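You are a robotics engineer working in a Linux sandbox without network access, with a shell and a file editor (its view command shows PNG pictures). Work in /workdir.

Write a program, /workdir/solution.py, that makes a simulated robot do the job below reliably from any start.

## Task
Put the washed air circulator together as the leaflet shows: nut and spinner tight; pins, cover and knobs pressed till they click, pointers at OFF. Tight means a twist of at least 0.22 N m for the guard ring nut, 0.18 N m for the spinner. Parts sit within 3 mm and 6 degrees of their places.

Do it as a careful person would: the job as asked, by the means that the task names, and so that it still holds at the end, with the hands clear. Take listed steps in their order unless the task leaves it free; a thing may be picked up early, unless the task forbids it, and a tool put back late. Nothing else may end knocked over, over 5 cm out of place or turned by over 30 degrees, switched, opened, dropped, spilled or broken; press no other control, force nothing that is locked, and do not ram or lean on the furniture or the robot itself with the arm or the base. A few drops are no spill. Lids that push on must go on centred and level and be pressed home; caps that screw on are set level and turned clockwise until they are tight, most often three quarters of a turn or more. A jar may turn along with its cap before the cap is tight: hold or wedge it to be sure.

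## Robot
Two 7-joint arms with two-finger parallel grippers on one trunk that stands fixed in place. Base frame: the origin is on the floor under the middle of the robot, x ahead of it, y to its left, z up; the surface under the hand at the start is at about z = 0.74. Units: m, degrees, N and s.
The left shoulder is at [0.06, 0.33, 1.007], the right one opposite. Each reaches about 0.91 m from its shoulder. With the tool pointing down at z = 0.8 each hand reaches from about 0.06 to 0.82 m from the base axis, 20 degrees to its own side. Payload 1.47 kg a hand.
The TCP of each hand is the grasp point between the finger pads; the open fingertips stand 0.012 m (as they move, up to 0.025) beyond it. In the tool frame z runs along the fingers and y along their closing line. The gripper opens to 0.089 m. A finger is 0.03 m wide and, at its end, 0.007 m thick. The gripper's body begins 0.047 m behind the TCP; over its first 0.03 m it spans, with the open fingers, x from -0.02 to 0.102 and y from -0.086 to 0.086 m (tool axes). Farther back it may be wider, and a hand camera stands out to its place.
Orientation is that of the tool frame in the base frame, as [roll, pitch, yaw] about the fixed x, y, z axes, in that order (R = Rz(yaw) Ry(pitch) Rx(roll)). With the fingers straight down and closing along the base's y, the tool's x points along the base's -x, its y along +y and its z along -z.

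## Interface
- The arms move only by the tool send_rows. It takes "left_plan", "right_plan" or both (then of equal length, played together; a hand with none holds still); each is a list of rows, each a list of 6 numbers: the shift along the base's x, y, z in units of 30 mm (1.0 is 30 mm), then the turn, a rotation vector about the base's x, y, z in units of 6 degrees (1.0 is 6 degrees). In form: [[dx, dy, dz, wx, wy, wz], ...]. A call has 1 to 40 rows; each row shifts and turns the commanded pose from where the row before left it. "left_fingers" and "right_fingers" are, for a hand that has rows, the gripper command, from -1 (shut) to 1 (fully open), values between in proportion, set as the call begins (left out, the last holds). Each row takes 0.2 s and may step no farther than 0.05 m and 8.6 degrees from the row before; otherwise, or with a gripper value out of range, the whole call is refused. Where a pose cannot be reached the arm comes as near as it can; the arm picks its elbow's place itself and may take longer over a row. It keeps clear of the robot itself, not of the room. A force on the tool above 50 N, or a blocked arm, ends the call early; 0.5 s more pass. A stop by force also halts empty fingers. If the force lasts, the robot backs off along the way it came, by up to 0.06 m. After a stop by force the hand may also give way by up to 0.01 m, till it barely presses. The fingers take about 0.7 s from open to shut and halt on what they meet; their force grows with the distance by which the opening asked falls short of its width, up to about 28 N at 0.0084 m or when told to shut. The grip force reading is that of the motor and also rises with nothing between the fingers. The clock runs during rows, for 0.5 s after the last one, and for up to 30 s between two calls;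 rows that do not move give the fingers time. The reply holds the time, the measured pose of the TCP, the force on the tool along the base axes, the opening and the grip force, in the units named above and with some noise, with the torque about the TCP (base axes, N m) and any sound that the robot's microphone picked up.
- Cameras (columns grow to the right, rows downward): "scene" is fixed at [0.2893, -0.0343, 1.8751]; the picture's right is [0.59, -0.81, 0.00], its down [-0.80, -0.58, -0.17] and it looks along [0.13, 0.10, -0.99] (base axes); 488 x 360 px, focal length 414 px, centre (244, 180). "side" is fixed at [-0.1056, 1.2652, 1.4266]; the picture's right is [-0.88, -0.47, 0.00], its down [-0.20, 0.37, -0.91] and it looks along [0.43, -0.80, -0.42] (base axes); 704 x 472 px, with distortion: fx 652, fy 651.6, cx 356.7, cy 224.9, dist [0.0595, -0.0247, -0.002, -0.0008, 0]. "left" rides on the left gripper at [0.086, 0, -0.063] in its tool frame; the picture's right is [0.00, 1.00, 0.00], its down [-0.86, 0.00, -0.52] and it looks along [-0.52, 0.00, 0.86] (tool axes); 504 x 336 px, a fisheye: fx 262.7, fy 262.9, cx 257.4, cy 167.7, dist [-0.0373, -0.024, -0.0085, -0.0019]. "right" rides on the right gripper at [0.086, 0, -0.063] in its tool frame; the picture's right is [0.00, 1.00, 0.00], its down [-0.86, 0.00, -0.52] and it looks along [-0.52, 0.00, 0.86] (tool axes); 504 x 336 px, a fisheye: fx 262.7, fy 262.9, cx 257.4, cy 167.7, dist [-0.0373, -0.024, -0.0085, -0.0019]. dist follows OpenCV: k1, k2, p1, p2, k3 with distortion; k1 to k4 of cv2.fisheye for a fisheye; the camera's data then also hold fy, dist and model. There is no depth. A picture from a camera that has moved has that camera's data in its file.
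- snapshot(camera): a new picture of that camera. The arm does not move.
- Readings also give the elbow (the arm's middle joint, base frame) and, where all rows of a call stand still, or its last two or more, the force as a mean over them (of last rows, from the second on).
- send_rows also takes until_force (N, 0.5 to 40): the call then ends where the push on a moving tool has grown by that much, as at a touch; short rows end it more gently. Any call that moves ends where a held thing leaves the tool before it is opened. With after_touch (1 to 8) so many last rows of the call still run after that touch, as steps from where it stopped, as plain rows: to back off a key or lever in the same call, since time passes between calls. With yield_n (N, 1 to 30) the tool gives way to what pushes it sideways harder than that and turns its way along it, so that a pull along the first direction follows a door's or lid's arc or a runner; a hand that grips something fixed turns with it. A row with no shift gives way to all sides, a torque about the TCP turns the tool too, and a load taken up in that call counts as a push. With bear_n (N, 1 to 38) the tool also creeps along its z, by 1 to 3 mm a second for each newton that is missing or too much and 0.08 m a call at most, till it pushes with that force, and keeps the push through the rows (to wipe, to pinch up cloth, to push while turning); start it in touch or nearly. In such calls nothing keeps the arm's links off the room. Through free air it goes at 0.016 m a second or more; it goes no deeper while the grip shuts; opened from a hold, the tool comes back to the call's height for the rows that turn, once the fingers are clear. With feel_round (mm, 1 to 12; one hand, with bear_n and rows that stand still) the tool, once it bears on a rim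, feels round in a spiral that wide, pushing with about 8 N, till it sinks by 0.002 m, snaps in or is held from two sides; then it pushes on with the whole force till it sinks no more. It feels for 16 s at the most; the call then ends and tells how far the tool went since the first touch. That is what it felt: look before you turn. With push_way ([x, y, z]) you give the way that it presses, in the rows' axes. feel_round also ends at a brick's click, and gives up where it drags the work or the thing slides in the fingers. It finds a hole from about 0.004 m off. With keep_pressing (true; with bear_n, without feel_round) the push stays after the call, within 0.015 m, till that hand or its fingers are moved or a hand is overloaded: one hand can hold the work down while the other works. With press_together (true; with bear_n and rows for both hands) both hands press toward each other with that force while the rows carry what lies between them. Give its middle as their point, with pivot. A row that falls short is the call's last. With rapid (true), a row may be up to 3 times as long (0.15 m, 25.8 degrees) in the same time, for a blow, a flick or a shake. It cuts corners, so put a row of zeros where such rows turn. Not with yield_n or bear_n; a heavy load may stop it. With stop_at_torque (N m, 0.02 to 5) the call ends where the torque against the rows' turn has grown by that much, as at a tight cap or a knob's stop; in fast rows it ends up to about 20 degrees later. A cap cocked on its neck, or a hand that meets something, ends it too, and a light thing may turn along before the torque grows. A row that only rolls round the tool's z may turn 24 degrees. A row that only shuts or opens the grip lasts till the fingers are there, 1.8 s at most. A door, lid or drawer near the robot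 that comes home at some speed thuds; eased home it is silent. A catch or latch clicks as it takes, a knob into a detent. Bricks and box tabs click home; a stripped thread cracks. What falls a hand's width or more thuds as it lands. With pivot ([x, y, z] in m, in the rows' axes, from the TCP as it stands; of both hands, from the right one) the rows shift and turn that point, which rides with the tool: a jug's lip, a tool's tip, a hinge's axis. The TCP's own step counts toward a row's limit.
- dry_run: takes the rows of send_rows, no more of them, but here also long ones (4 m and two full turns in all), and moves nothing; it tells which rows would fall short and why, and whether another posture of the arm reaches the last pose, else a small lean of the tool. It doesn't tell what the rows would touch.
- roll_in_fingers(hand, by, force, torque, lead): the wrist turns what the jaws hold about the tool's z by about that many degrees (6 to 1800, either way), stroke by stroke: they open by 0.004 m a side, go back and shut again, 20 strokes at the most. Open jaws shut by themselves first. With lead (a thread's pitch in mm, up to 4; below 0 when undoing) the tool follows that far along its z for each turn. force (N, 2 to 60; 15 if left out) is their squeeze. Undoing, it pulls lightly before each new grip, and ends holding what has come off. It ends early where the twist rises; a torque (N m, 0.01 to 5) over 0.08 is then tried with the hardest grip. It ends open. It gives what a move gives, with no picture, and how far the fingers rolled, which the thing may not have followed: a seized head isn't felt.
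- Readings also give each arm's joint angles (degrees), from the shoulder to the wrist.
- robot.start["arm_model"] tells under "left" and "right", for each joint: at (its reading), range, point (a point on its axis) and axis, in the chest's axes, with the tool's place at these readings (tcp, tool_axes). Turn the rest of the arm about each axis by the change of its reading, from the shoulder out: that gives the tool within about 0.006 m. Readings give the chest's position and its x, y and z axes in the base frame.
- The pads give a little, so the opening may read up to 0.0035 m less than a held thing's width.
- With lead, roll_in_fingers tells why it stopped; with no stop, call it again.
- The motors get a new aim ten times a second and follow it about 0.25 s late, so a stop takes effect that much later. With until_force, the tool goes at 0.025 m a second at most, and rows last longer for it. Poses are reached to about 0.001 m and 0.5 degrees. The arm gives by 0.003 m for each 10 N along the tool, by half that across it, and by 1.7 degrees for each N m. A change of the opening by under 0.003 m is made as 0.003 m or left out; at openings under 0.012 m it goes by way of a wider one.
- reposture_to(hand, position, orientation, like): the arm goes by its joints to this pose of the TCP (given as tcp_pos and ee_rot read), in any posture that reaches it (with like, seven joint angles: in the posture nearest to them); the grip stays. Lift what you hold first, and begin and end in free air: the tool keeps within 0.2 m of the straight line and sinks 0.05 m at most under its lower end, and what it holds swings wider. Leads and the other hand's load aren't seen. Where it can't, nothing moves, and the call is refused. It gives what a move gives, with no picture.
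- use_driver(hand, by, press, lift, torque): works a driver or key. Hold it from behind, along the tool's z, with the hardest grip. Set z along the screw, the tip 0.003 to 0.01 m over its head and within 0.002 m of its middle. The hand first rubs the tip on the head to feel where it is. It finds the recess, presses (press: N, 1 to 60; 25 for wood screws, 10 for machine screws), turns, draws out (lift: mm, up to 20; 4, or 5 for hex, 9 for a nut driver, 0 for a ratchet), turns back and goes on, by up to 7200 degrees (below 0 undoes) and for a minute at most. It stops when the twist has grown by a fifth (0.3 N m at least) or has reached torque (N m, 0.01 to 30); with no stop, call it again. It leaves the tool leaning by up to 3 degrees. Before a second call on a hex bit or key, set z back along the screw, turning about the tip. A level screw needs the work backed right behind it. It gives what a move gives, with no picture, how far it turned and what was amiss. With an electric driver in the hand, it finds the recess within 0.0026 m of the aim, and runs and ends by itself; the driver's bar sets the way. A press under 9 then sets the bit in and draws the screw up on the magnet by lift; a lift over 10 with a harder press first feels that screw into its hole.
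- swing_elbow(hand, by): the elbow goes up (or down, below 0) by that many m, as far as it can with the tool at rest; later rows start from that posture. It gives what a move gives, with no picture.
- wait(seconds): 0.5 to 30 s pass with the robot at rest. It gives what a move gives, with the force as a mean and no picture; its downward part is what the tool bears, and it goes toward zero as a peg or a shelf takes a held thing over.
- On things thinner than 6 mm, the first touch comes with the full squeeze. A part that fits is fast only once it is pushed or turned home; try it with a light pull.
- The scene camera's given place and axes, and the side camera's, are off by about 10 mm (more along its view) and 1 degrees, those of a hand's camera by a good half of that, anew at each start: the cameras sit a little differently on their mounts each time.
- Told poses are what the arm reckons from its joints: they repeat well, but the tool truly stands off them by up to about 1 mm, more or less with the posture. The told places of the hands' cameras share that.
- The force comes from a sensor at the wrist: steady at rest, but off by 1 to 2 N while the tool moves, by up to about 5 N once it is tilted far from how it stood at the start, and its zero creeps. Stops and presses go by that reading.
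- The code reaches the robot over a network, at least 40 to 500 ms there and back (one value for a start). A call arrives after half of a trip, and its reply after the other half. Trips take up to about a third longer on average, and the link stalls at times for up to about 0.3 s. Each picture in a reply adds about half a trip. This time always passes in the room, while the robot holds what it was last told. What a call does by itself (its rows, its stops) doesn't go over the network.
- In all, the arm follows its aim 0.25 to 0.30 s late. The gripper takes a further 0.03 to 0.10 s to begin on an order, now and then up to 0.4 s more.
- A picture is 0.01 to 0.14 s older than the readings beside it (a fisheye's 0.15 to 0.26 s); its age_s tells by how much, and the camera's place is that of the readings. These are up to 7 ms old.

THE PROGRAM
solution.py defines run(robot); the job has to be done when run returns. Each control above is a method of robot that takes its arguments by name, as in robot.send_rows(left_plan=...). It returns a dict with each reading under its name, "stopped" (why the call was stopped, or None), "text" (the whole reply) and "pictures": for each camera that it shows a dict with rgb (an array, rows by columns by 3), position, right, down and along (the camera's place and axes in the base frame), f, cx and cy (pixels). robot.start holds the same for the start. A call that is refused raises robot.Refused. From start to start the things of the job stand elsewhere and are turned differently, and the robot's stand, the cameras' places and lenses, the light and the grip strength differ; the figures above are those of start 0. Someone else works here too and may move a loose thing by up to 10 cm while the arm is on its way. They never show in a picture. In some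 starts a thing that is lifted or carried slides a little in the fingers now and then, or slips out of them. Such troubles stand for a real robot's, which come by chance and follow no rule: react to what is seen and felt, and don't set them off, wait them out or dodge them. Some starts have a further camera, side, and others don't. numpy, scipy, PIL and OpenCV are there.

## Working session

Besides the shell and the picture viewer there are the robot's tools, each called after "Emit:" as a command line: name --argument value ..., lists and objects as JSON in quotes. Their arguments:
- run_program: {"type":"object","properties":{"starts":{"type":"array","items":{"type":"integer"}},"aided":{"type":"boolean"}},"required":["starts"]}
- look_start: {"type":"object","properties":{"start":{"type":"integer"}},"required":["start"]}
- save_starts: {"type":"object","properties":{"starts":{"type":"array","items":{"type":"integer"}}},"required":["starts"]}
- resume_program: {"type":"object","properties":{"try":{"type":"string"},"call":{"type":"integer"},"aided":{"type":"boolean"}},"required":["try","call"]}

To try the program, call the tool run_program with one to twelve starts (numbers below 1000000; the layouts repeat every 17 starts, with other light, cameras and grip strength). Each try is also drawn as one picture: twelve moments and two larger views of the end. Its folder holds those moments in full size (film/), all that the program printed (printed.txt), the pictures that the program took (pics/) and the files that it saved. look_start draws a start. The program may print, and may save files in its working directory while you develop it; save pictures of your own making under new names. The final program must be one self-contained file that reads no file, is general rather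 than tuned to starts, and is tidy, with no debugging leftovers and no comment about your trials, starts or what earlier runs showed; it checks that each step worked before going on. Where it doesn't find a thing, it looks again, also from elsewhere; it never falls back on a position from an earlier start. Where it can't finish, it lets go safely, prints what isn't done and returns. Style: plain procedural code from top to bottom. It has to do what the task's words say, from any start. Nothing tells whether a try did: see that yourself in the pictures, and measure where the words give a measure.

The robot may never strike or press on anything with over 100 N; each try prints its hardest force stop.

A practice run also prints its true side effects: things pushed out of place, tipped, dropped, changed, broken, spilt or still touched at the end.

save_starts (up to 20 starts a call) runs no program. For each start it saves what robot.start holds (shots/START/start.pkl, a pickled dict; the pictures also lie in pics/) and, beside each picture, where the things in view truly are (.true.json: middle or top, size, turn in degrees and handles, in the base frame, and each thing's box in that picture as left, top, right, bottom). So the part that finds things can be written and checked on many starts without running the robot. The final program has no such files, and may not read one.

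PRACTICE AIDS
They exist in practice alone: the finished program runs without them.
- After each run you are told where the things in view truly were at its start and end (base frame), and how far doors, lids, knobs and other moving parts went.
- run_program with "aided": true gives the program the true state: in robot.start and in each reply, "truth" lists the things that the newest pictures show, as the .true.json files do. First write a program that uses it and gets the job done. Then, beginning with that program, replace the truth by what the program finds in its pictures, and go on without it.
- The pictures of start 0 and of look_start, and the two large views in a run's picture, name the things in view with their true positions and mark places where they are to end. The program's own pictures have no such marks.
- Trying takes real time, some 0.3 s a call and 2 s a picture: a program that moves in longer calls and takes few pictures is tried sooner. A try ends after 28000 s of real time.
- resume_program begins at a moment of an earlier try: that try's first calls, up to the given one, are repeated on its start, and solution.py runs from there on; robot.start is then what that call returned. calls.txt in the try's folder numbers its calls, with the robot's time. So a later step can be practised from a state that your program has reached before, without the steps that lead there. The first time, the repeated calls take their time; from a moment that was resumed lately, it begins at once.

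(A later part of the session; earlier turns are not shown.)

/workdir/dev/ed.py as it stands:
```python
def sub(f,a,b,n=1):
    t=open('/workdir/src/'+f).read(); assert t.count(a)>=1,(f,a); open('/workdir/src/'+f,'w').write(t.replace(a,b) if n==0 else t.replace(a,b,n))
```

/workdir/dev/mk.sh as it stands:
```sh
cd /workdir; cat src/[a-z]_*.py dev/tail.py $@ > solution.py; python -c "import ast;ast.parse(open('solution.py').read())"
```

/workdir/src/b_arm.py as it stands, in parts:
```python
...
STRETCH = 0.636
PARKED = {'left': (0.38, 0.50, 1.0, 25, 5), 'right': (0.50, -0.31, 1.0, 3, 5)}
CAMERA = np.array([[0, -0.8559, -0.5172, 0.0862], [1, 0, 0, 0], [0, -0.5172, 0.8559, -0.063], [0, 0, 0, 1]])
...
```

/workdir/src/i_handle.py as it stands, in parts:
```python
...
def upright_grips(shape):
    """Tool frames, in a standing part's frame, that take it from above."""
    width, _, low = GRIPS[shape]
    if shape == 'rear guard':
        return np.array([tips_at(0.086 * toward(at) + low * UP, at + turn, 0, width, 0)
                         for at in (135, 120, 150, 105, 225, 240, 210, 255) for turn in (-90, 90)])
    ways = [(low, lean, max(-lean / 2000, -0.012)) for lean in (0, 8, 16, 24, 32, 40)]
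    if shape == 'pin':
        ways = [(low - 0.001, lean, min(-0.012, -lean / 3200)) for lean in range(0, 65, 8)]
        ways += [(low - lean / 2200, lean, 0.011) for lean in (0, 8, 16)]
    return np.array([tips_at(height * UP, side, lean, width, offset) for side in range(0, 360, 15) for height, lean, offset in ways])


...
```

```bash
cd /workdir/dev; cat > p.py <<'EOF'
from ed import sub
sub('b_arm.py',"'right': (0.50, -0.31, 1.0, 3, 5)","'right': (0.30, -0.33, 1.0, 0, 5)")
sub('i_handle.py',"for lean in range(0, 65, 8)]","for lean in range(0, 57, 8)]")
EOF
python p.py; sh mk.sh; (python mock.py 0 3 6 9 > /tmp/m1.txt 2>&1 & python mock.py 16 4 8 5 > /tmp/m2.txt 2>&1; wait); cat /tmp/m1.txt /tmp/m2.txt
```

```text
The air circulator is put together.
0 {'rows': 698, 'repo': 174} wall gap -0.0019 room (np.float64(0.0083), 'rear guard', 'left') 43s
   wall -0.0069 start right repo (0.401 -0.230 1.048 s180 l0) [  20.  -24.   -3.  127.   -1.   77. -162.] ['calibrate', 'call_on', 'park', 'travel', 'swing_over']
The air circulator is put together.
3 {'rows': 635, 'repo': 161} wall gap -0.0069 room (np.float64(0.0167), 'front guard', 'right') 30s
The air circulator is put together.
6 {'rows': 710, 'repo': 181} wall gap -0.0019 room (np.float64(0.0162), 'front guard', 'right') 47s
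The air circulator is put together.
9 {'rows': 640, 'repo': 165} wall gap 0.0583 room (np.float64(0.0165), 'pin 3', 'right') 36s
The air circulator is put together.
16 {'rows': 607, 'repo': 155} wall gap 0.0001 room (np.float64(0.0165), 'front guard', 'right') 32s
   wall -0.0111 start right repo (0.388 -0.252 1.060 s-180 l0) [  43.  -30.  -23.  128.  -11.   81. -155.] ['calibrate', 'call_on', 'park', 'travel', 'swing_over']
   choose knob 1 6.4 right (0.455 -0.050 0.776 s147 l8) (0.515 0.135 0.800 s0 l8) strain 0.74 0.12
The air circulator is put together.
4 {'rows': 700, 'repo': 171} wall gap -0.0111 room (np.float64(0.0045), 'pin 3', 'right') 38s
   wall -0.0098 start right repo (0.345 -0.184 1.014 s180 l-0) [  22.  -31.    4.  138.    2.   73. -155.] ['calibrate', 'call_on', 'park', 'travel', 'swing_over']
The air circulator is put together.
8 {'rows': 695, 'repo': 170} wall gap -0.0098 room (np.float64(0.0083), 'rear guard', 'left') 44s
   wall -0.0148 start right repo (0.430 -0.171 1.030 s180 l0) [  50.  -16.  -24.  122.   -7.   73. -151.] ['calibrate', 'call_on', 'park', 'travel', 'swing_over']
The air circulator is put together.
5 {'rows': 661, 'repo': 166} wall gap -0.0148 room (np.float64(0.0172), 'front guard', 'right') 34s
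```

Emit:
run_program --starts '[0,1,2,3,4,5,7,8,9,12,14,16]' --aided true

```text
start 0: the program ran to its end; ended at 2119 s after 1216 calls; force stops 0; side effects: none; picture: runs/025_start0/film.png
truly, at the start (base frame, m): fan body middle [0.445, 0.14, 0.82], turned -90.0 degrees; rear guard middle [0.477, 0.487, 0.764], turned -90.0 degrees; fan impeller middle [0.369, 0.341, 0.757], turned -90.0 degrees; front guard middle [0.483, -0.203, 0.771], turned -90.0 degrees; guard ring nut middle [0.545, -0.03, 0.751], turned -90.0 degrees; spinner middle [0.463, -0.045, 0.753], turned -95.0 degrees; centre cover middle [0.398, -0.03, 0.753], turned -90.0 degrees; locking pin middle [0.293, -0.158, 0.753], turned 59.0 degrees; locking pin middle [0.322, -0.234, 0.751], turned -13.0 degrees; locking pin middle [0.342, -0.276, 0.751], turned -55.0 degrees; control knob middle [0.346, 0.0, 0.752], turned -90.0 degrees; control knob middle [0.312, -0.109, 0.752], turned -136.0 degrees; guard tray middle [0.44, -0.145, 0.75], turned -90.0 degrees; fan leaflet middle [0.705, -0.01, 0.873], turned -90.0 degrees; blade tray middle [0.44, 0.425, 0.746], turned -90.0 degrees
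truly, at the end (base frame, m): fan body middle [0.444, 0.14, 0.82], turned -90.0 degrees; rear guard middle [0.473, 0.14, 0.86], turned -90.0 degrees; fan impeller middle [0.471, 0.14, 0.877], turned -91.0 degrees; front guard middle [0.46, 0.14, 0.903], turned -90.0 degrees; spinner middle [0.469, 0.14, 0.899], turned -129.0 degrees; centre cover middle [0.469, 0.14, 0.932], turned -168.0 degrees; locking pin middle [0.518, 0.224, 0.886], turned 0.0 degrees; locking pin middle [0.517, 0.055, 0.885], turned -131.0 degrees; locking pin middle [0.371, 0.14, 0.885], turned 74.0 degrees; control knob middle [0.363, 0.096, 0.775], turned -90.0 degrees; control knob middle [0.364, 0.186, 0.775], turned -89.0 degrees; blade tray middle [0.44, 0.425, 0.746], turned -90.0 degrees; guard tray middle [0.44, -0.145, 0.75], turned -90.0 degrees
truly, parts that move: socket bar switch turns from -6 (shut) to 6 (open) degrees: -6 at the start, -6 to -6 on the way, -6 at the end
Setback: the pin is not where it was
The air circulator is put together.

start 1: the program ran to its end; ended at 1602 s after 1003 calls; force stops 0; side effects: none; picture: runs/025_start1/film.png
truly, at the start (base frame, m): fan body middle [0.595, 0.09, 0.82], turned -90.0 degrees; rear guard middle [0.612, 0.436, 0.764], turned -90.0 degrees; fan impeller middle [0.505, 0.29, 0.757], turned -90.0 degrees; front guard middle [0.633, -0.253, 0.771], turned -90.0 degrees; guard ring nut middle [0.695, -0.08, 0.751], turned -90.0 degrees; spinner middle [0.607, -0.1, 0.753], turned 174.0 degrees; centre cover middle [0.538, -0.058, 0.753], turned -173.0 degrees; locking pin middle [0.47, -0.215, 0.76], turned -90.0 degrees; locking pin middle [0.451, -0.287, 0.751], turned -30.0 degrees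; locking pin middle [0.501, -0.327, 0.751], turned -71.0 degrees; control knob middle [0.438, 0.007, 0.748], turned -78.0 degrees; control knob middle [0.477, -0.145, 0.752], turned -90.0 degrees; guard tray middle [0.59, -0.195, 0.75], turned -90.0 degrees; blade tray middle [0.575, 0.374, 0.746], turned -90.0 degrees
truly, at the end (base frame, m): fan body middle [0.595, 0.091, 0.82], turned -92.0 degrees; rear guard middle [0.625, 0.089, 0.86], turned -92.0 degrees; fan impeller middle [0.622, 0.087, 0.877], turned -152.0 degrees; front guard middle [0.612, 0.089, 0.903], turned -92.0 degrees; guard ring nut middle [0.62, 0.09, 0.85], turned -112.0 degrees; spinner middle [0.62, 0.09, 0.899], turned -177.0 degrees; centre cover middle [0.538, -0.058, 0.753], turned -173.0 degrees; locking pin middle [0.523, 0.093, 0.886], turned -124.0 degrees; locking pin middle [0.452, -0.285, 0.751], turned 54.0 degrees; locking pin middle [0.667, 0.002, 0.891], turned 50.0 degrees; control knob middle [0.517, 0.139, 0.775], turned -93.0 degrees; control knob middle [0.513, 0.049, 0.775], turned -93.0 degrees; blade tray middle [0.575, 0.374, 0.746], turned -90.0 degrees; guard tray middle [0.59, -0.195, 0.75], turned -90.0 degrees
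truly, parts that move: socket bar switch turns from -6 (shut) to 6 (open) degrees: -6 at the start, -6 to -6 on the way, -6 at the end
Setback: the pin did not click
Setback: the pin did not click
Setback: the pin did not click
Setback: the pin did not click
Setback: the pin did not click
Setback: the pin did not click
Setback: the pin did not click
Not done: pin 2, pin 3, cover

start 2: the program ran to its end; ended at 2004 s after 1210 calls; force stops 0; side effects: none; picture: runs/025_start2/film.png
truly, at the start (base frame, m): fan body middle [0.595, 0.09, 0.82], turned -90.0 degrees; rear guard middle [0.627, 0.437, 0.764], turned -90.0 degrees; fan impeller middle [0.519, 0.291, 0.757], turned -90.0 degrees; front guard middle [0.633, -0.253, 0.771], turned -90.0 degrees; guard ring nut middle [0.695, -0.08, 0.751], turned -90.0 degrees; spinner middle [0.437, 0.033, 0.749], turned -177.0 degrees; centre cover middle [0.548, -0.08, 0.753], turned -90.0 degrees; locking pin middle [0.456, -0.199, 0.751], turned 177.0 degrees; locking pin middle [0.478, -0.288, 0.751], turned -33.0 degrees; locking pin middle [0.511, -0.32, 0.751], turned -107.0 degrees; control knob middle [0.477, -0.058, 0.752], turned 134.0 degrees; control knob middle [0.462, -0.149, 0.752], turned 11.0 degrees; guard tray middle [0.59, -0.195, 0.75], turned -90.0 degrees; blade tray middle [0.59, 0.375, 0.746], turned -90.0 degrees
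truly, at the end (base frame, m): fan body middle [0.595, 0.09, 0.82], turned -91.0 degrees; rear guard middle [0.623, 0.089, 0.86], turned -90.0 degrees; fan impeller middle [0.62, 0.092, 0.877], turned -16.0 degrees; front guard middle [0.611, 0.089, 0.903], turned -91.0 degrees; guard ring nut middle [0.62, 0.09, 0.85], turned -111.0 degrees; spinner middle [0.62, 0.09, 0.899], turned 148.0 degrees; centre cover middle [0.547, -0.079, 0.753], turned -90.0 degrees; locking pin middle [0.742, 0.091, 0.747], turned -163.0 degrees; locking pin middle [0.667, 0.004, 0.886], turned -40.0 degrees; locking pin middle [0.521, 0.09, 0.886], turned -70.0 degrees; control knob middle [0.516, 0.137, 0.775], turned -91.0 degrees; control knob middle [0.514, 0.047, 0.775], turned -91.0 degrees; blade tray middle [0.59, 0.375, 0.746], turned -90.0 degrees; guard tray middle [0.589, -0.194, 0.75], turned -90.0 degrees
truly, parts that move: socket bar switch turns from -6 (shut) to 6 (open) degrees: -6 at the start, -6 to -6 on the way, -6 at the end
Setback: the pin did not click
Setback: the fingers did not close on the pin
Setback: the pin is not where it was
Setback: the right arm was stopped on its way: out of reach
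Setback: the right hand was stopped as it rose: None
Setback: the right hand was stopped as it rose: None
Setback: the right hand was stopped as it rose: None
Setback: the right hand was stopped as it rose: None
Setback: the right hand was stopped as it rose: None
Setback: the right hand was stopped as it rose: None
Not done: pin 3, cover

start 3: the program ran to its end; ended at 1630 s after 1084 calls; force stops 0; side effects: none; picture: runs/025_start3/film.png
truly, at the start (base frame, m): fan body middle [0.692, 0.145, 0.82], turned -90.0 degrees; rear guard middle [0.727, 0.487, 0.764], turned -90.0 degrees; fan impeller middle [0.619, 0.341, 0.757], turned -90.0 degrees; front guard middle [0.729, -0.198, 0.771], turned -90.0 degrees; guard ring nut middle [0.792, -0.025, 0.751], turned -90.0 degrees; spinner middle [0.707, -0.054, 0.753], turned 100.0 degrees; centre cover middle [0.652, -0.066, 0.753], turned 173.0 degrees; locking pin middle [0.544, -0.159, 0.751], turned 75.0 degrees; locking pin middle [0.566, -0.205, 0.76], turned -90.0 degrees; locking pin middle [0.546, -0.285, 0.751], turned 92.0 degrees; control knob middle [0.611, 0.002, 0.752], turned -59.0 degrees; control knob middle [0.549, -0.106, 0.752], turned -122.0 degrees; guard tray middle [0.686, -0.14, 0.75], turned -90.0 degrees
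truly, at the end (base frame, m): fan body middle [0.693, 0.146, 0.82], turned -90.0 degrees; rear guard middle [0.722, 0.146, 0.86], turned -90.0 degrees; fan impeller middle [0.721, 0.145, 0.877], turned -105.0 degrees; front guard middle [0.709, 0.146, 0.903], turned -90.0 degrees; guard ring nut middle [0.718, 0.146, 0.85], turned -94.0 degrees; spinner middle [0.718, 0.146, 0.899], turned 109.0 degrees; centre cover middle [0.718, 0.146, 0.932], turned -165.0 degrees; locking pin middle [0.768, 0.231, 0.886], turned 108.0 degrees; locking pin middle [0.62, 0.147, 0.886], turned -75.0 degrees; locking pin middle [0.767, 0.061, 0.885], turned -4.0 degrees; control knob middle [0.613, 0.101, 0.775], turned -90.0 degrees; control knob middle [0.612, 0.191, 0.775], turned -91.0 degrees; blade tray middle [0.69, 0.425, 0.746], turned -90.0 degrees
truly, parts that move: socket bar switch turns from -6 (shut) to 6 (open) degrees: -6 at the start, -6 to -6 on the way, -6 at the end
Setback: the fingers did not close on the knob
The air circulator is put together.

start 4: the program ran to its end; ended at 1938 s after 1352 calls; force stops 0; side effects: none; picture: runs/025_start4/film.png
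truly, at the start (base frame, m): fan body middle [0.595, 0.09, 0.82], turned -90.0 degrees; rear guard middle [0.627, 0.437, 0.764], turned -90.0 degrees; fan impeller middle [0.519, 0.291, 0.757], turned -90.0 degrees; front guard middle [0.633, -0.253, 0.771], turned -90.0 degrees; guard ring nut middle [0.695, -0.08, 0.751], turned -90.0 degrees; spinner middle [0.536, -0.113, 0.753], turned -105.0 degrees; centre cover middle [0.54, -0.047, 0.754], turned -122.0 degrees; locking pin middle [0.504, -0.191, 0.751], turned -34.0 degrees; locking pin middle [0.498, -0.245, 0.751], turned -47.0 degrees; locking pin middle [0.526, -0.366, 0.752], turned -103.0 degrees; control knob middle [0.455, -0.05, 0.752], turned 57.0 degrees; control knob middle [0.453, -0.132, 0.752], turned -99.0 degrees; guard tray middle [0.59, -0.195, 0.75], turned -90.0 degrees
truly, at the end (base frame, m): fan body middle [0.596, 0.09, 0.82], turned -91.0 degrees; rear guard middle [0.625, 0.088, 0.86], turned -91.0 degrees; fan impeller middle [0.62, 0.092, 0.877], turned 14.0 degrees; front guard middle [0.612, 0.089, 0.903], turned -91.0 degrees; spinner middle [0.621, 0.089, 0.899], turned -83.0 degrees; centre cover middle [0.621, 0.089, 0.932], turned -67.0 degrees; locking pin middle [0.668, 0.003, 0.886], turned -23.0 degrees; locking pin middle [0.523, 0.091, 0.886], turned 21.0 degrees; locking pin middle [0.672, 0.172, 0.886], turned 68.0 degrees; control knob middle [0.515, 0.047, 0.775], turned -93.0 degrees; control knob middle [0.517, 0.137, 0.775], turned -91.0 degrees; blade tray middle [0.59, 0.375, 0.746], turned -90.0 degrees; guard tray middle [0.593, -0.195, 0.75], turned -91.0 degrees
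truly, parts that move: socket bar switch turns from -6 (shut) to 6 (open) degrees: -6 at the start, -6 to -6 on the way, -6 at the end
Setback: the fingers did not close on the knob
Setback: the pin did not click
Setback: the pin did not click
Setback: the pin is not where it was
The air circulator is put together.

start 5: the program ran to its end; ended at 2966 s after 1670 calls; force stops 0; side effects: none; picture: runs/025_start5/film.png
truly, at the start (base frame, m): fan body middle [0.645, 0.14, 0.82], turned -90.0 degrees; rear guard middle [0.677, 0.487, 0.764], turned -90.0 degrees; fan impeller middle [0.569, 0.341, 0.757], turned -90.0 degrees; front guard middle [0.683, -0.203, 0.771], turned -90.0 degrees; guard ring nut middle [0.745, -0.03, 0.751], turned -90.0 degrees; spinner middle [0.67, -0.03, 0.753], turned -90.0 degrees; centre cover middle [0.586, -0.007, 0.753], turned -89.0 degrees; locking pin middle [0.558, -0.159, 0.751], turned 116.0 degrees; locking pin middle [0.523, -0.238, 0.751], turned 130.0 degrees; locking pin middle [0.554, -0.293, 0.751], turned 15.0 degrees; control knob middle [0.527, -0.03, 0.752], turned -90.0 degrees; control knob middle [0.548, -0.115, 0.752], turned 25.0 degrees; guard tray middle [0.64, -0.145, 0.75], turned -90.0 degrees
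truly, at the end (base frame, m): fan body middle [0.645, 0.138, 0.82], turned -89.0 degrees; rear guard middle [0.674, 0.137, 0.86], turned -90.0 degrees; fan impeller middle [0.671, 0.135, 0.877], turned -165.0 degrees; front guard middle [0.661, 0.138, 0.903], turned -90.0 degrees; guard ring nut middle [0.67, 0.138, 0.85], turned -79.0 degrees; spinner middle [0.67, 0.138, 0.899], turned -35.0 degrees; centre cover middle [0.587, -0.007, 0.753], turned -89.0 degrees; locking pin middle [0.572, 0.138, 0.886], turned 23.0 degrees; locking pin middle [0.732, -0.013, 0.751], turned -156.0 degrees; locking pin middle [0.719, 0.052, 0.886], turned 36.0 degrees; control knob middle [0.566, 0.092, 0.775], turned -89.0 degrees; control knob middle [0.565, 0.182, 0.775], turned -90.0 degrees; blade tray middle [0.64, 0.425, 0.746], turned -90.0 degrees
truly, parts that move: socket bar switch turns from -6 (shut) to 6 (open) degrees: -6 at the start, -6 to -6 on the way, -6 at the end
Setback: the fingers did not close on the pin
Setback: the pin did not go into its place
Setback: the pin did not go into its place
Setback: the pin did not go into its place
Setback: the pin did not go into its place
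Setback: the right arm was stopped on its way: out of reach
Setback: the right hand was stopped as it rose: None
Setback: the right hand was stopped as it rose: None
Setback: the right hand was stopped as it rose: None
Not done: pin 3, cover

start 7: the program ran to its end; ended at 1717 s after 1190 calls; force stops 0; side effects: none; picture: runs/025_start7/film.png
truly, at the start (base frame, m): fan body middle [0.588, 0.091, 0.82], turned -90.0 degrees; rear guard middle [0.627, 0.437, 0.764], turned -90.0 degrees; fan impeller middle [0.519, 0.291, 0.757], turned -90.0 degrees; front guard middle [0.624, -0.252, 0.771], turned -90.0 degrees; guard ring nut middle [0.687, -0.079, 0.751], turned -90.0 degrees; spinner middle [0.612, -0.079, 0.753], turned -90.0 degrees; centre cover middle [0.523, -0.098, 0.753], turned -103.0 degrees; locking pin middle [0.442, -0.223, 0.751], turned 81.0 degrees; locking pin middle [0.444, -0.268, 0.751], turned 106.0 degrees; locking pin middle [0.49, -0.294, 0.751], turned 9.0 degrees; control knob middle [0.459, -0.061, 0.752], turned -163.0 degrees; control knob middle [0.469, -0.143, 0.752], turned -90.0 degrees; guard tray middle [0.581, -0.193, 0.75], turned -90.0 degrees
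truly, at the end (base frame, m): fan body middle [0.587, 0.091, 0.82], turned -91.0 degrees; rear guard middle [0.617, 0.09, 0.86], turned -91.0 degrees; fan impeller middle [0.616, 0.09, 0.877], turned -105.0 degrees; front guard middle [0.603, 0.091, 0.903], turned -91.0 degrees; guard ring nut middle [0.612, 0.091, 0.85], turned -110.0 degrees; spinner middle [0.612, 0.091, 0.899], turned -82.0 degrees; centre cover middle [0.612, 0.091, 0.932], turned -55.0 degrees; locking pin middle [0.661, 0.005, 0.886], turned -24.0 degrees; locking pin middle [0.663, 0.175, 0.885], turned 21.0 degrees; locking pin middle [0.515, 0.091, 0.886], turned 72.0 degrees; control knob middle [0.508, 0.137, 0.775], turned -91.0 degrees; control knob middle [0.507, 0.047, 0.775], turned -90.0 degrees; blade tray middle [0.59, 0.375, 0.746], turned -90.0 degrees; guard tray middle [0.582, -0.193, 0.75], turned -91.0 degrees
truly, parts that move: socket bar switch turns from -6 (shut) to 6 (open) degrees: -6 at the start, -6 to -6 on the way, -6 at the end
Setback: the pin did not click
The air circulator is put together.

start 8: the program ran to its end; ended at 2101 s after 1494 calls; force stops 0; side effects: none; picture: runs/025_start8/film.png
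truly, at the start (base frame, m): fan body middle [0.445, 0.14, 0.82], turned -90.0 degrees; rear guard middle [0.477, 0.487, 0.764], turned -90.0 degrees; fan impeller middle [0.369, 0.341, 0.757], turned -90.0 degrees; front guard middle [0.483, -0.203, 0.771], turned -90.0 degrees; guard ring nut middle [0.545, -0.03, 0.751], turned -90.0 degrees; spinner middle [0.431, -0.058, 0.753], turned 79.0 degrees; centre cover middle [0.378, -0.01, 0.753], turned -91.0 degrees; locking pin middle [0.291, -0.131, 0.754], turned -2.0 degrees; locking pin middle [0.346, -0.206, 0.751], turned -115.0 degrees; locking pin middle [0.326, -0.286, 0.751], turned 6.0 degrees; control knob middle [0.297, 0.056, 0.748], turned 74.0 degrees; control knob middle [0.327, -0.095, 0.752], turned -90.0 degrees; guard tray middle [0.44, -0.145, 0.75], turned -90.0 degrees; fan leaflet middle [0.705, -0.01, 0.873], turned -90.0 degrees; blade tray middle [0.44, 0.425, 0.746], turned -90.0 degrees
truly, at the end (base frame, m): fan body middle [0.445, 0.14, 0.82], turned -91.0 degrees; rear guard middle [0.473, 0.14, 0.86], turned -91.0 degrees; fan impeller middle [0.473, 0.14, 0.877], turned -89.0 degrees; front guard middle [0.46, 0.141, 0.903], turned -91.0 degrees; guard ring nut middle [0.47, 0.139, 0.85], turned -125.0 degrees; centre cover middle [0.469, 0.141, 0.932], turned 28.0 degrees; locking pin middle [0.371, 0.141, 0.886], turned 162.0 degrees; locking pin middle [0.519, 0.224, 0.886], turned 1.0 degrees; locking pin middle [0.517, 0.054, 0.885], turned -129.0 degrees; control knob middle [0.364, 0.095, 0.775], turned -88.0 degrees; control knob middle [0.365, 0.185, 0.775], turned -92.0 degrees; blade tray middle [0.44, 0.425, 0.746], turned -90.0 degrees; guard tray middle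 [0.441, -0.144, 0.75], turned -90.0 degrees
truly, parts that move: socket bar switch turns from -6 (shut) to 6 (open) degrees: -6 at the start, -6 to -6 on the way, -6 at the end
Setback: the body is not where it was
Setback: the left arm was stopped on its way: stopped in row 7 (left hand): the held thing left the tool; the commanded pose is now the measured one
Setback: the left arm was stopped on its way: stopped in row 7 (left hand): the held thing left the tool; the commanded pose is now the measured one
Setback: the pin did not click
The air circulator is put together.

start 9: the program ran to its end; ended at 1713 s after 1146 calls; force stops 0; side effects: none; picture: runs/025_start9/film.png
truly, at the start (base frame, m): fan body middle [0.695, 0.09, 0.82], turned -90.0 degrees; rear guard middle [0.727, 0.437, 0.764], turned -90.0 degrees; fan impeller middle [0.619, 0.291, 0.757], turned -90.0 degrees; front guard middle [0.733, -0.253, 0.771], turned -90.0 degrees; guard ring nut middle [0.795, -0.08, 0.751], turned -90.0 degrees; spinner middle [0.72, -0.08, 0.753], turned -90.0 degrees; centre cover middle [0.652, -0.116, 0.753], turned -135.0 degrees; locking pin middle [0.57, -0.215, 0.76], turned -90.0 degrees; locking pin middle [0.552, -0.247, 0.751], turned 42.0 degrees; locking pin middle [0.528, -0.361, 0.747], turned -139.0 degrees; control knob middle [0.577, -0.08, 0.752], turned -90.0 degrees; control knob middle [0.577, -0.145, 0.752], turned -90.0 degrees; guard tray middle [0.69, -0.195, 0.75], turned -90.0 degrees
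truly, at the end (base frame, m): fan body middle [0.695, 0.091, 0.82], turned -90.0 degrees; rear guard middle [0.724, 0.091, 0.86], turned -90.0 degrees; fan impeller middle [0.723, 0.09, 0.877], turned -105.0 degrees; front guard middle [0.711, 0.091, 0.903], turned -90.0 degrees; guard ring nut middle [0.72, 0.091, 0.85], turned -81.0 degrees; spinner middle [0.72, 0.091, 0.899], turned -79.0 degrees; centre cover middle [0.72, 0.091, 0.932], turned -120.0 degrees; locking pin middle [0.622, 0.092, 0.885], turned -88.0 degrees; locking pin middle [0.77, 0.176, 0.885], turned 86.0 degrees; locking pin middle [0.769, 0.006, 0.885], turned -94.0 degrees; control knob middle [0.615, 0.136, 0.775], turned -90.0 degrees; control knob middle [0.615, 0.046, 0.775], turned -90.0 degrees; blade tray middle [0.69, 0.375, 0.746], turned -90.0 degrees
truly, parts that move: socket bar switch turns from -6 (shut) to 6 (open) degrees: -6 at the start, -6 to -6 on the way, -6 at the end
The air circulator is put together.

start 12: the program ran to its end; ended at 1587 s after 1095 calls; force stops 0; side effects: none; picture: runs/025_start12/film.png
truly, at the start (base frame, m): fan body middle [0.645, 0.09, 0.82], turned -90.0 degrees; rear guard middle [0.677, 0.437, 0.764], turned -90.0 degrees; fan impeller middle [0.569, 0.291, 0.757], turned -90.0 degrees; front guard middle [0.683, -0.253, 0.771], turned -90.0 degrees; guard ring nut middle [0.745, -0.08, 0.751], turned -90.0 degrees; spinner middle [0.67, -0.08, 0.753], turned -90.0 degrees; centre cover middle [0.598, -0.08, 0.753], turned -90.0 degrees; locking pin middle [0.52, -0.215, 0.76], turned -90.0 degrees; locking pin middle [0.5, -0.255, 0.751], turned 77.0 degrees; locking pin middle [0.516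, -0.374, 0.747], turned 165.0 degrees; control knob middle [0.527, -0.08, 0.752], turned -90.0 degrees; control knob middle [0.527, -0.145, 0.752], turned -90.0 degrees; guard tray middle [0.64, -0.195, 0.75], turned -90.0 degrees; blade tray middle [0.64, 0.375, 0.746], turned -90.0 degrees
truly, at the end (base frame, m): fan body middle [0.645, 0.09, 0.82], turned -90.0 degrees; rear guard middle [0.673, 0.09, 0.86], turned -90.0 degrees; fan impeller middle [0.673, 0.09, 0.877], turned -105.0 degrees; front guard middle [0.66, 0.09, 0.903], turned -90.0 degrees; guard ring nut middle [0.67, 0.09, 0.85], turned -93.0 degrees; spinner middle [0.67, 0.09, 0.899], turned -95.0 degrees; centre cover middle [0.598, -0.08, 0.753], turned -90.0 degrees; locking pin middle [0.571, 0.091, 0.886], turned -46.0 degrees; locking pin middle [0.74, -0.072, 0.751], turned -80.0 degrees; locking pin middle [0.718, 0.005, 0.886], turned -55.0 degrees; control knob middle [0.565, 0.045, 0.775], turned -90.0 degrees; control knob middle [0.564, 0.135, 0.775], turned -88.0 degrees; blade tray middle [0.64, 0.375, 0.746], turned -90.0 degrees; guard tray middle [0.64, -0.195, 0.75], turned -90.0 degrees
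truly, parts that move: socket bar switch turns from -6 (shut) to 6 (open) degrees: -6 at the start, -6 to -6 on the way, -6 at the end
Setback: the fingers did not close on the knob
Setback: the right hand was stopped as it rose: stopped in row 6 (right hand): the held thing left the tool; the commanded pose is now the measured one
Setback: the right arm was stopped on its way: stopped in row 5 (right hand): the held thing left the tool; the commanded pose is now the measured one
Setback: the right arm was stopped on its way: stopped in row 8 (right hand): the arm was blocked; the commanded pose is now the measured one
Setback: the right arm was stopped on its way: out of reach
Setback: the right hand was stopped as it rose: None
Setback: the right hand was stopped as it rose: None
Setback: the right hand was stopped as it rose: None
Setback: the right hand was stopped as it rose: None
Setback: the right hand was stopped as it rose: None
Setback: the right hand was stopped as it rose: None
Setback: the right hand was stopped as it rose: None
Setback: the right hand was stopped as it rose: None
Not done: pin 3, cover

start 14: the program ran to its end; ended at 2396 s after 1471 calls; force stops 0; side effects: none; picture: runs/025_start14/film.png
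truly, at the start (base frame, m): fan body middle [0.695, 0.09, 0.82], turned -90.0 degrees; rear guard middle [0.727, 0.437, 0.764], turned -90.0 degrees; fan impeller middle [0.619, 0.291, 0.757], turned -90.0 degrees; front guard middle [0.733, -0.253, 0.771], turned -90.0 degrees; guard ring nut middle [0.795, -0.08, 0.751], turned -90.0 degrees; spinner middle [0.736, -0.092, 0.753], turned -4.0 degrees; centre cover middle [0.645, -0.057, 0.753], turned 52.0 degrees; locking pin middle [0.608, -0.222, 0.751], turned -41.0 degrees; locking pin middle [0.604, -0.259, 0.751], turned -62.0 degrees; locking pin middle [0.585, -0.293, 0.751], turned 112.0 degrees; control knob middle [0.549, -0.008, 0.748], turned -15.0 degrees; control knob middle [0.601, -0.163, 0.752], turned 35.0 degrees; guard tray middle [0.69, -0.195, 0.75], turned -90.0 degrees
truly, at the end (base frame, m): fan body middle [0.696, 0.092, 0.82], turned -90.0 degrees; rear guard middle [0.725, 0.091, 0.86], turned -91.0 degrees; fan impeller middle [0.724, 0.091, 0.877], turned -105.0 degrees; front guard middle [0.711, 0.091, 0.903], turned -91.0 degrees; guard ring nut middle [0.721, 0.091, 0.85], turned -88.0 degrees; spinner middle [0.721, 0.091, 0.899], turned -8.0 degrees; centre cover middle [0.72, 0.091, 0.932], turned 126.0 degrees; locking pin middle [0.768, 0.005, 0.886], turned -92.0 degrees; locking pin middle [0.623, 0.093, 0.886], turned -40.0 degrees; locking pin middle [0.771, 0.175, 0.886], turned 80.0 degrees; control knob middle [0.616, 0.047, 0.775], turned -91.0 degrees; control knob middle [0.616, 0.137, 0.775], turned -92.0 degrees; blade tray middle [0.69, 0.375, 0.746], turned -90.0 degrees
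truly, parts that move: socket bar switch turns from -6 (shut) to 6 (open) degrees: -6 at the start, -6 to -6 on the way, -6 at the end
Setback: the fingers met something beside the front guard
Setback: the pin did not click
Setback: the pin did not click
Setback: the pin did not click
Setback: the pin did not click
Setback: the pin did not click
Setback: the pin did not click
The air circulator is put together.

start 16: the program ran to its end; ended at 1629 s after 1051 calls; force stops 0; side effects: none; picture: runs/025_start16/film.png
truly, at the start (base frame, m): fan body middle [0.686, 0.145, 0.82], turned -91.0 degrees; rear guard middle [0.727, 0.487, 0.764], turned -90.0 degrees; fan impeller middle [0.619, 0.341, 0.757], turned -90.0 degrees; front guard middle [0.72, -0.198, 0.771], turned -91.0 degrees; guard ring nut middle [0.784, -0.026, 0.751], turned -91.0 degrees; spinner middle [0.709, -0.025, 0.753], turned -91.0 degrees; centre cover middle [0.637, -0.024, 0.753], turned -91.0 degrees; locking pin middle [0.578, -0.131, 0.751], turned 104.0 degrees; locking pin middle [0.557, -0.203, 0.76], turned -91.0 degrees; locking pin middle [0.593, -0.33, 0.747], turned -23.0 degrees; control knob middle [0.573, 0.008, 0.752], turned -28.0 degrees; control knob middle [0.565, -0.088, 0.752], turned -91.0 degrees; guard tray middle [0.678, -0.14, 0.75], turned -91.0 degrees
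truly, at the end (base frame, m): fan body middle [0.685, 0.145, 0.82], turned -93.0 degrees; rear guard middle [0.714, 0.144, 0.86], turned -93.0 degrees; fan impeller middle [0.713, 0.142, 0.877], turned -107.0 degrees; front guard middle [0.701, 0.145, 0.903], turned -93.0 degrees; guard ring nut middle [0.71, 0.143, 0.85], turned -104.0 degrees; spinner middle [0.71, 0.143, 0.899], turned -111.0 degrees; centre cover middle [0.71, 0.145, 0.932], turned -78.0 degrees; locking pin middle [0.755, 0.057, 0.886], turned -10.0 degrees; locking pin middle [0.612, 0.149, 0.885], turned -62.0 degrees; locking pin middle [0.763, 0.227, 0.886], turned 82.0 degrees; control knob middle [0.607, 0.193, 0.775], turned -94.0 degrees; control knob middle [0.603, 0.104, 0.775], turned -89.0 degrees; blade tray middle [0.69, 0.425, 0.746], turned -90.0 degrees
truly, parts that move: socket bar switch turns from -6 (shut) to 6 (open) degrees: -6 at the start, -6 to -6 on the way, -6 at the end
The air circulator is put together.
```

```bash
cd /workdir/runs/025_start1; grep -v " \. " log.txt | tail -n 75 | cut -c1-220
```

```text
1235.7 #736    > pick right pin 2
1241.2 #740     fit pin 2 moved [-0.5 -0.5  0. ] share 0.95 err [-1.7 -0.1  0. ] true [0.567, -0.196, 0.751] yaw -77.0/-167 tilt 91/90
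1241.2 #740     > grasp right pin 2 0.014
1251.9 #748     > regard right
1251.9 #749      fit pin moved [ 0.2  0.7 -0. ] share 0.86 err [-0.6 -0.4  0. ] true [0.566, -0.195, 0.751] yaw -78.0/-166 tilt 91/90
1251.9 #749       in hand [ 3.3 -0.3 39. ] err [-0.6 -0.4  0. ] true [0.566, -0.195, 0.751] yaw -78.0/-166 tilt 91/90
1254.2 #750    > insert right 0.006 0.0025
1261.5 #754     > regard right
1261.5 #755      fit pin moved [ 0.  -0.1 -0.1] share 0.63 err [0.5 0.6 0.4] true [0.469, -0.215, 0.785] yaw -28.0/-255 tilt 1/0
1261.5 #755      fit pin moved [ 0.  -0.1  3.9] share 0.63 err [0.5 0.6 0.4] true [0.469, -0.215, 0.785] yaw -28.0/-255 tilt 1/0
1261.5 #755      fit pin moved [ 0.  -0.1 -2.7] share 0.09 err [  0.5   0.7 -10.2] true [0.469, -0.215, 0.785] yaw -28.0/-255 tilt 1/0
1261.5 #755       in hand [ 3.3 -0.3 39. ] err [0.4 0.8 0.5] true [0.469, -0.215, 0.785] yaw -28.0/-255 tilt 1/0
1271.8 #763    > let_go right
1276.1 #766   > study_pins pin 2
1290.1 #777      pin 2 err [-0.4 -0.1  0.5] true [0.47, -0.214, 0.76] yaw -30.0/-90 tilt 0/0
1290.1 #777      pin 3 err [-0.7  0.6  0. ] true [0.452, -0.285, 0.751] yaw 54.0/-32 tilt 91/90
1290.1 #777   > bring pin 2 0.003 0.0015
1290.1 #777    choose pin 2 cost 0.92 right (0.4557 -0.2178 0.7875 s15 l8) (0.6648 -0.0109 0.9225 s88 l8)
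1290.1 #777    > locate right
1301.9 #783     fit front guard moved [-0.6 -1.5  0.2] share 0.68 err [-0.8  0.2  0.2] true [0.611, 0.089, 0.903] yaw -93.0/-93 tilt 0/0
1301.9 #783    > pick right pin 2
1308.7 #787     fit pin 2 moved [0.  0.1 0. ] share 1.00 err [-0.4  0.1  0.5] true [0.47, -0.214, 0.76] yaw -30.0/-90 tilt 0/0
1308.7 #787     > grasp right pin 2 0.014
1320.5 #796     > regard right
1320.5 #797      fit pin moved [-0.2 -0.2  0. ] share 0.65 err [-0.6 -0.1 -0.5] true [0.47, -0.214, 0.761] yaw -30.0/-90 tilt 0/0
1320.5 #797       in hand [ 8.5 -0.4 41.8] err [-0.6 -0.1 -0.5] true [0.47, -0.214, 0.761] yaw -30.0/-90 tilt 0/0
1322.8 #798    > insert right 0.003 0.0015
1329.4 #801     > regard right
1329.4 #802      fit pin moved [ 0.3 -0.  -1.5] share 0.85 err [-0.1 -0.8 -1. ] true [0.664, 0.002, 0.911] yaw 43.0/-17 tilt 0/0
1329.4 #802      fit pin moved [ 0.3 -0.   2.5] share 0.90 err [-0.  -0.8 -1. ] true [0.664, 0.002, 0.911] yaw 43.0/-17 tilt 0/0
1329.4 #802      fit pin moved [ 0.3 -0.   6.5] share 0.90 err [-0.  -0.8 -1. ] true [0.664, 0.002, 0.911] yaw 43.0/-17 tilt 0/0
1329.4 #802       in hand [ 8.2 -0.1 43.3] err [-0.  -0.8 -1. ] true [0.664, 0.002, 0.911] yaw 43.0/-17 tilt 0/0
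1337.1 #808   > work_in right pin 2
1352.5 #821    > let_go right
1356.7 #824   > press pin 2
1366.7 #831    fit pin 2 moved [-0.6  0.3  0. ] share 0.97 err [-1.2 -0.2 -1.4] true [0.666, 0.002, 0.89] yaw 42.0/-18 tilt 2/1
1393.8 #850    ! press Setback('the pin did not click')
1393.8 #850   ! fit_pin Setback('the pin did not click')
1393.8 #850  > recover
1393.8 #850  > fit_pin pin 2
1393.8 #850   > press pin 2
1399.2 #855    fit pin 2 moved [ 0.2 -0.1 -0. ] share 0.97 err [-0.4 -0.5 -1.4] true [0.666, 0.002, 0.89] yaw 43.0/-18 tilt 3/1
1427.5 #875    ! press Setback('the pin did not click')
1427.5 #875   ! fit_pin Setback('the pin did not click')
1427.5 #875  > recover
1427.5 #875  > fit_pin pin 2
1427.5 #875   > press pin 2
1433.3 #880    fit pin 2 moved [ 0.5  0.1 -0. ] share 0.90 err [-1.1 -0.4 -1.4] true [0.667, 0.002, 0.89] yaw 44.0/-18 tilt 3/1
1461.5 #900    ! press Setback('the pin did not click')
1461.5 #900   ! fit_pin Setback('the pin did not click')
1461.5 #900  > recover
1461.5 #900  > fit_pin pin 2
1461.5 #900   > press pin 2
1467.0 #905    fit pin 2 moved [ 0.3  0.1 -0. ] share 0.93 err [-1.3 -0.4 -2.4] true [0.667, 0.002, 0.891] yaw 45.0/-18 tilt 4/1
1495.7 #925    ! press Setback('the pin did not click')
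1495.7 #925   ! fit_pin Setback('the pin did not click')
1495.7 #925  > recover
1495.7 #925  > fit_pin pin 2
1495.7 #925   > press pin 2
1501.2 #930    fit pin 2 moved [ 0.3 -0.3 -0. ] share 0.93 err [-1.2 -0.8 -2.4] true [0.667, 0.002, 0.891] yaw 48.0/-18 tilt 4/1
1529.3 #950    ! press Setback('the pin did not click')
1529.3 #950   ! fit_pin Setback('the pin did not click')
1529.3 #950  > recover
1529.3 #950  > fit_pin pin 2
1529.3 #950   > press pin 2
1534.8 #955    fit pin 2 moved [ 0.8 -0.7 -0. ] share 0.93 err [-0.8 -1.1 -2.4] true [0.667, 0.002, 0.891] yaw 49.0/-18 tilt 5/1
1563.0 #975    ! press Setback('the pin did not click')
1563.0 #975   ! fit_pin Setback('the pin did not click')
1563.0 #975  > recover
1563.0 #975  > fit_pin pin 2
1563.0 #975   > press pin 2
1568.8 #980    fit pin 2 moved [ 0.9 -0.5 -0. ] share 0.83 err [-0.6 -1.  -2.4] true [0.667, 0.002, 0.891] yaw 50.0/-18 tilt 5/1
1597.2 #1000    ! press Setback('the pin did not click')
1597.2 #1000   ! fit_pin Setback('the pin did not click')
1597.2 #1000  > recover
```

```bash
cd /workdir/runs; for s in 1 2 4 7 8 14; do echo "== $s"; grep -n "bear_n" 025_start$s/log.txt | cut -c1-330; done
```

```text
== 1
1039:1392.4 #849    . send l 15 {'bear_n': 38, 'push_way': [0, 0, -1]} (0.6766 -0.0057 0.9302 s-30 l18) F [-4.36, 1.04, 36.06] Tz 0.02 o 0.0 q3 1 q7 -2 ey 0.231 stopped in row 15 (left hand): the arm was blocked; the commanded pose is now the measured one 
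1069:1426.2 #874    . send l 15 {'bear_n': 38, 'push_way': [0, 0, -1]} (0.6760 -0.0047 0.9302 s-30 l18) F [-4.07, 0.87, 36.47] Tz 0.01 o 0.0 q3 1 q7 -1 ey 0.232 stopped in row 15 (left hand): the arm was blocked; the commanded pose is now the measured one 
1099:1460.2 #899    . send l 15 {'bear_n': 38, 'push_way': [0, 0, -1]} (0.6769 -0.0054 0.9302 s-30 l18) F [-3.99, 0.86, 36.41] Tz 0.0 o 0.0 q3 2 q7 -1 ey 0.232 stopped in row 15 (left hand): the arm was blocked; the commanded pose is now the measured one 
1129:1494.1 #924    . send l 15 {'bear_n': 38, 'push_way': [0, 0, -1]} (0.6772 -0.0057 0.9307 s-30 l18) F [-4.39, 0.77, 36.36] Tz 0.01 o 0.0 q3 1 q7 -2 ey 0.230 stopped in row 15 (left hand): the arm was blocked; the commanded pose is now the measured one 
1159:1527.9 #949    . send l 15 {'bear_n': 38, 'push_way': [0, 0, -1]} (0.6779 -0.0060 0.9307 s-30 l18) F [-4.83, 0.83, 36.37] Tz 0.02 o 0.0 q3 2 q7 -1 ey 0.232 stopped in row 15 (left hand): the arm was blocked; the commanded pose is now the measured one 
1189:1561.6 #974    . send l 15 {'bear_n': 38, 'push_way': [0, 0, -1]} (0.6766 -0.0062 0.9309 s-30 l18) F [-4.87, 0.82, 36.44] Tz 0.03 o 0.0 q3 2 q7 -1 ey 0.233 stopped in row 15 (left hand): the arm was blocked; the commanded pose is now the measured one 
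1219:1595.9 #999    . send l 15 {'bear_n': 38, 'push_way': [0, 0, -1]} (0.6772 -0.0066 0.9307 s-30 l18) F [-4.55, 0.88, 36.41] Tz 0.01 o 0.0 q3 0 q7 -2 ey 0.230 stopped in row 15 (left hand): the arm was blocked; the commanded pose is now the measured one 
== 2
148: 210.9 #132    . send l 15 {'bear_n': 38, 'push_way': [0, 0, -1]} (0.5029 0.1313 0.8075 s15 l2) F [-7.47, 3.09, 37.54] Tz 0.03 o 0.0 q3 -3 q7 39 ey 0.272  {'heard': 'snap'}
1152:1598.0 #945    . send l 15 {'bear_n': 38, 'push_way': [0, 0, -1]} (0.6784 -0.0028 0.9296 s-30 l18) F [-5.77, 1.05, 36.5] Tz 0.03 o 0.0 q3 2 q7 -2 ey 0.233 stopped in row 15 (left hand): the arm was blocked; the commanded pose is now the measured one 
== 4
1195:1450.0 #970    . send l 15 {'bear_n': 38, 'push_way': [0, 0, -1]} (0.6811 -0.0052 0.9297 s-30 l18) F [-3.34, 1.2, 36.54] Tz 0.05 o 0.0 q3 1 q7 -2 ey 0.231 stopped in row 15 (left hand): the arm was blocked; the commanded pose is now the measured one 
1225:1480.9 #995    . send l 15 {'bear_n': 38, 'push_way': [0, 0, -1]} (0.6805 -0.0048 0.9283 s-30 l18) F [-3.65, 1.24, 36.29] Tz 0.02 o 0.0 q3 1 q7 -2 ey 0.232 stopped in row 15 (left hand): the arm was blocked; the commanded pose is now the measured one 
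== 7
1119:1361.1 #914    . send l 15 {'bear_n': 38, 'push_way': [0, 0, -1]} (0.6713 -0.0007 0.9288 s-30 l18) F [-2.86, 2.42, 36.2] Tz -0.09 o 0.0 q3 2 q7 -1 ey 0.236 stopped in row 15 (left hand): the arm was blocked; the commanded pose is now the measured one 
== 8
373: 376.3 #302    . send r 15 {'bear_n': 38, 'push_way': [0, 0, -1]} (0.3630 0.1955 0.8083 s89 l1) F [-4.23, -7.28, 37.07] Tz -0.05 o 0.0 q3 0 q7 -29 ey -0.145  {'heard': 'snap'}
1771:1978.7 #1399    . send l 15 {'bear_n': 38, 'push_way': [0, 0, -1]} (0.5199 0.2352 0.9262 s-60 l1) F [-7.16, 2.93, 36.97] Tz -0.06 o 0.0 q3 -1 q7 -49 ey 0.318  
== 14
1506:2066.2 #1243    . send l 15 {'bear_n': 38, 'push_way': [0, 0, -1]} (0.7792 0.1724 0.9310 s-15 l26) F [-7.49, 0.91, 36.54] Tz -0.02 o 0.0 q3 2 q7 -3 ey 0.288 stopped in row 15 (left hand): the arm was blocked; the commanded pose is now the measured one 
1538:2106.5 #1270    . send l 15 {'bear_n': 38, 'push_way': [0, 0, -1]} (0.7788 0.1720 0.9310 s-15 l26) F [-7.02, 1.87, 36.58] Tz -0.04 o 0.0 q3 2 q7 -3 ey 0.288 stopped in row 15 (left hand): the arm was blocked; the commanded pose is now the measured one 
1570:2145.8 #1297    . send l 15 {'bear_n': 38, 'push_way': [0, 0, -1]} (0.7789 0.1723 0.9309 s-15 l27) F [-7.25, 1.14, 36.62] Tz -0.03 o 0.0 q3 3 q7 -3 ey 0.289 stopped in row 15 (left hand): the arm was blocked; the commanded pose is now the measured one 
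1601:2183.8 #1323    . send l 15 {'bear_n': 38, 'push_way': [0, 0, -1]} (0.7788 0.1720 0.9312 s-15 l26) F [-8.98, 2.12, 36.46] Tz -0.02 o 0.0 q3 0 q7 -4 ey 0.285 stopped in row 15 (left hand): the arm was blocked; the commanded pose is now the measured one 
1633:2222.6 #1350    . send l 15 {'bear_n': 38, 'push_way': [0, 0, -1]} (0.7798 0.1715 0.9309 s-15 l27) F [-9.7, 2.07, 36.74] Tz -0.01 o 0.0 q3 1 q7 -4 ey 0.286 stopped in row 15 (left hand): the arm was blocked; the commanded pose is now the measured one 
1665:2261.8 #1377    . send l 15 {'bear_n': 38, 'push_way': [0, 0, -1]} (0.7796 0.1721 0.9301 s-15 l26) F [-7.95, 0.85, 36.61] Tz 0.01 o 0.0 q3 1 q7 -3 ey 0.286 stopped in row 15 (left hand): the arm was blocked; the commanded pose is now the measured one 
```

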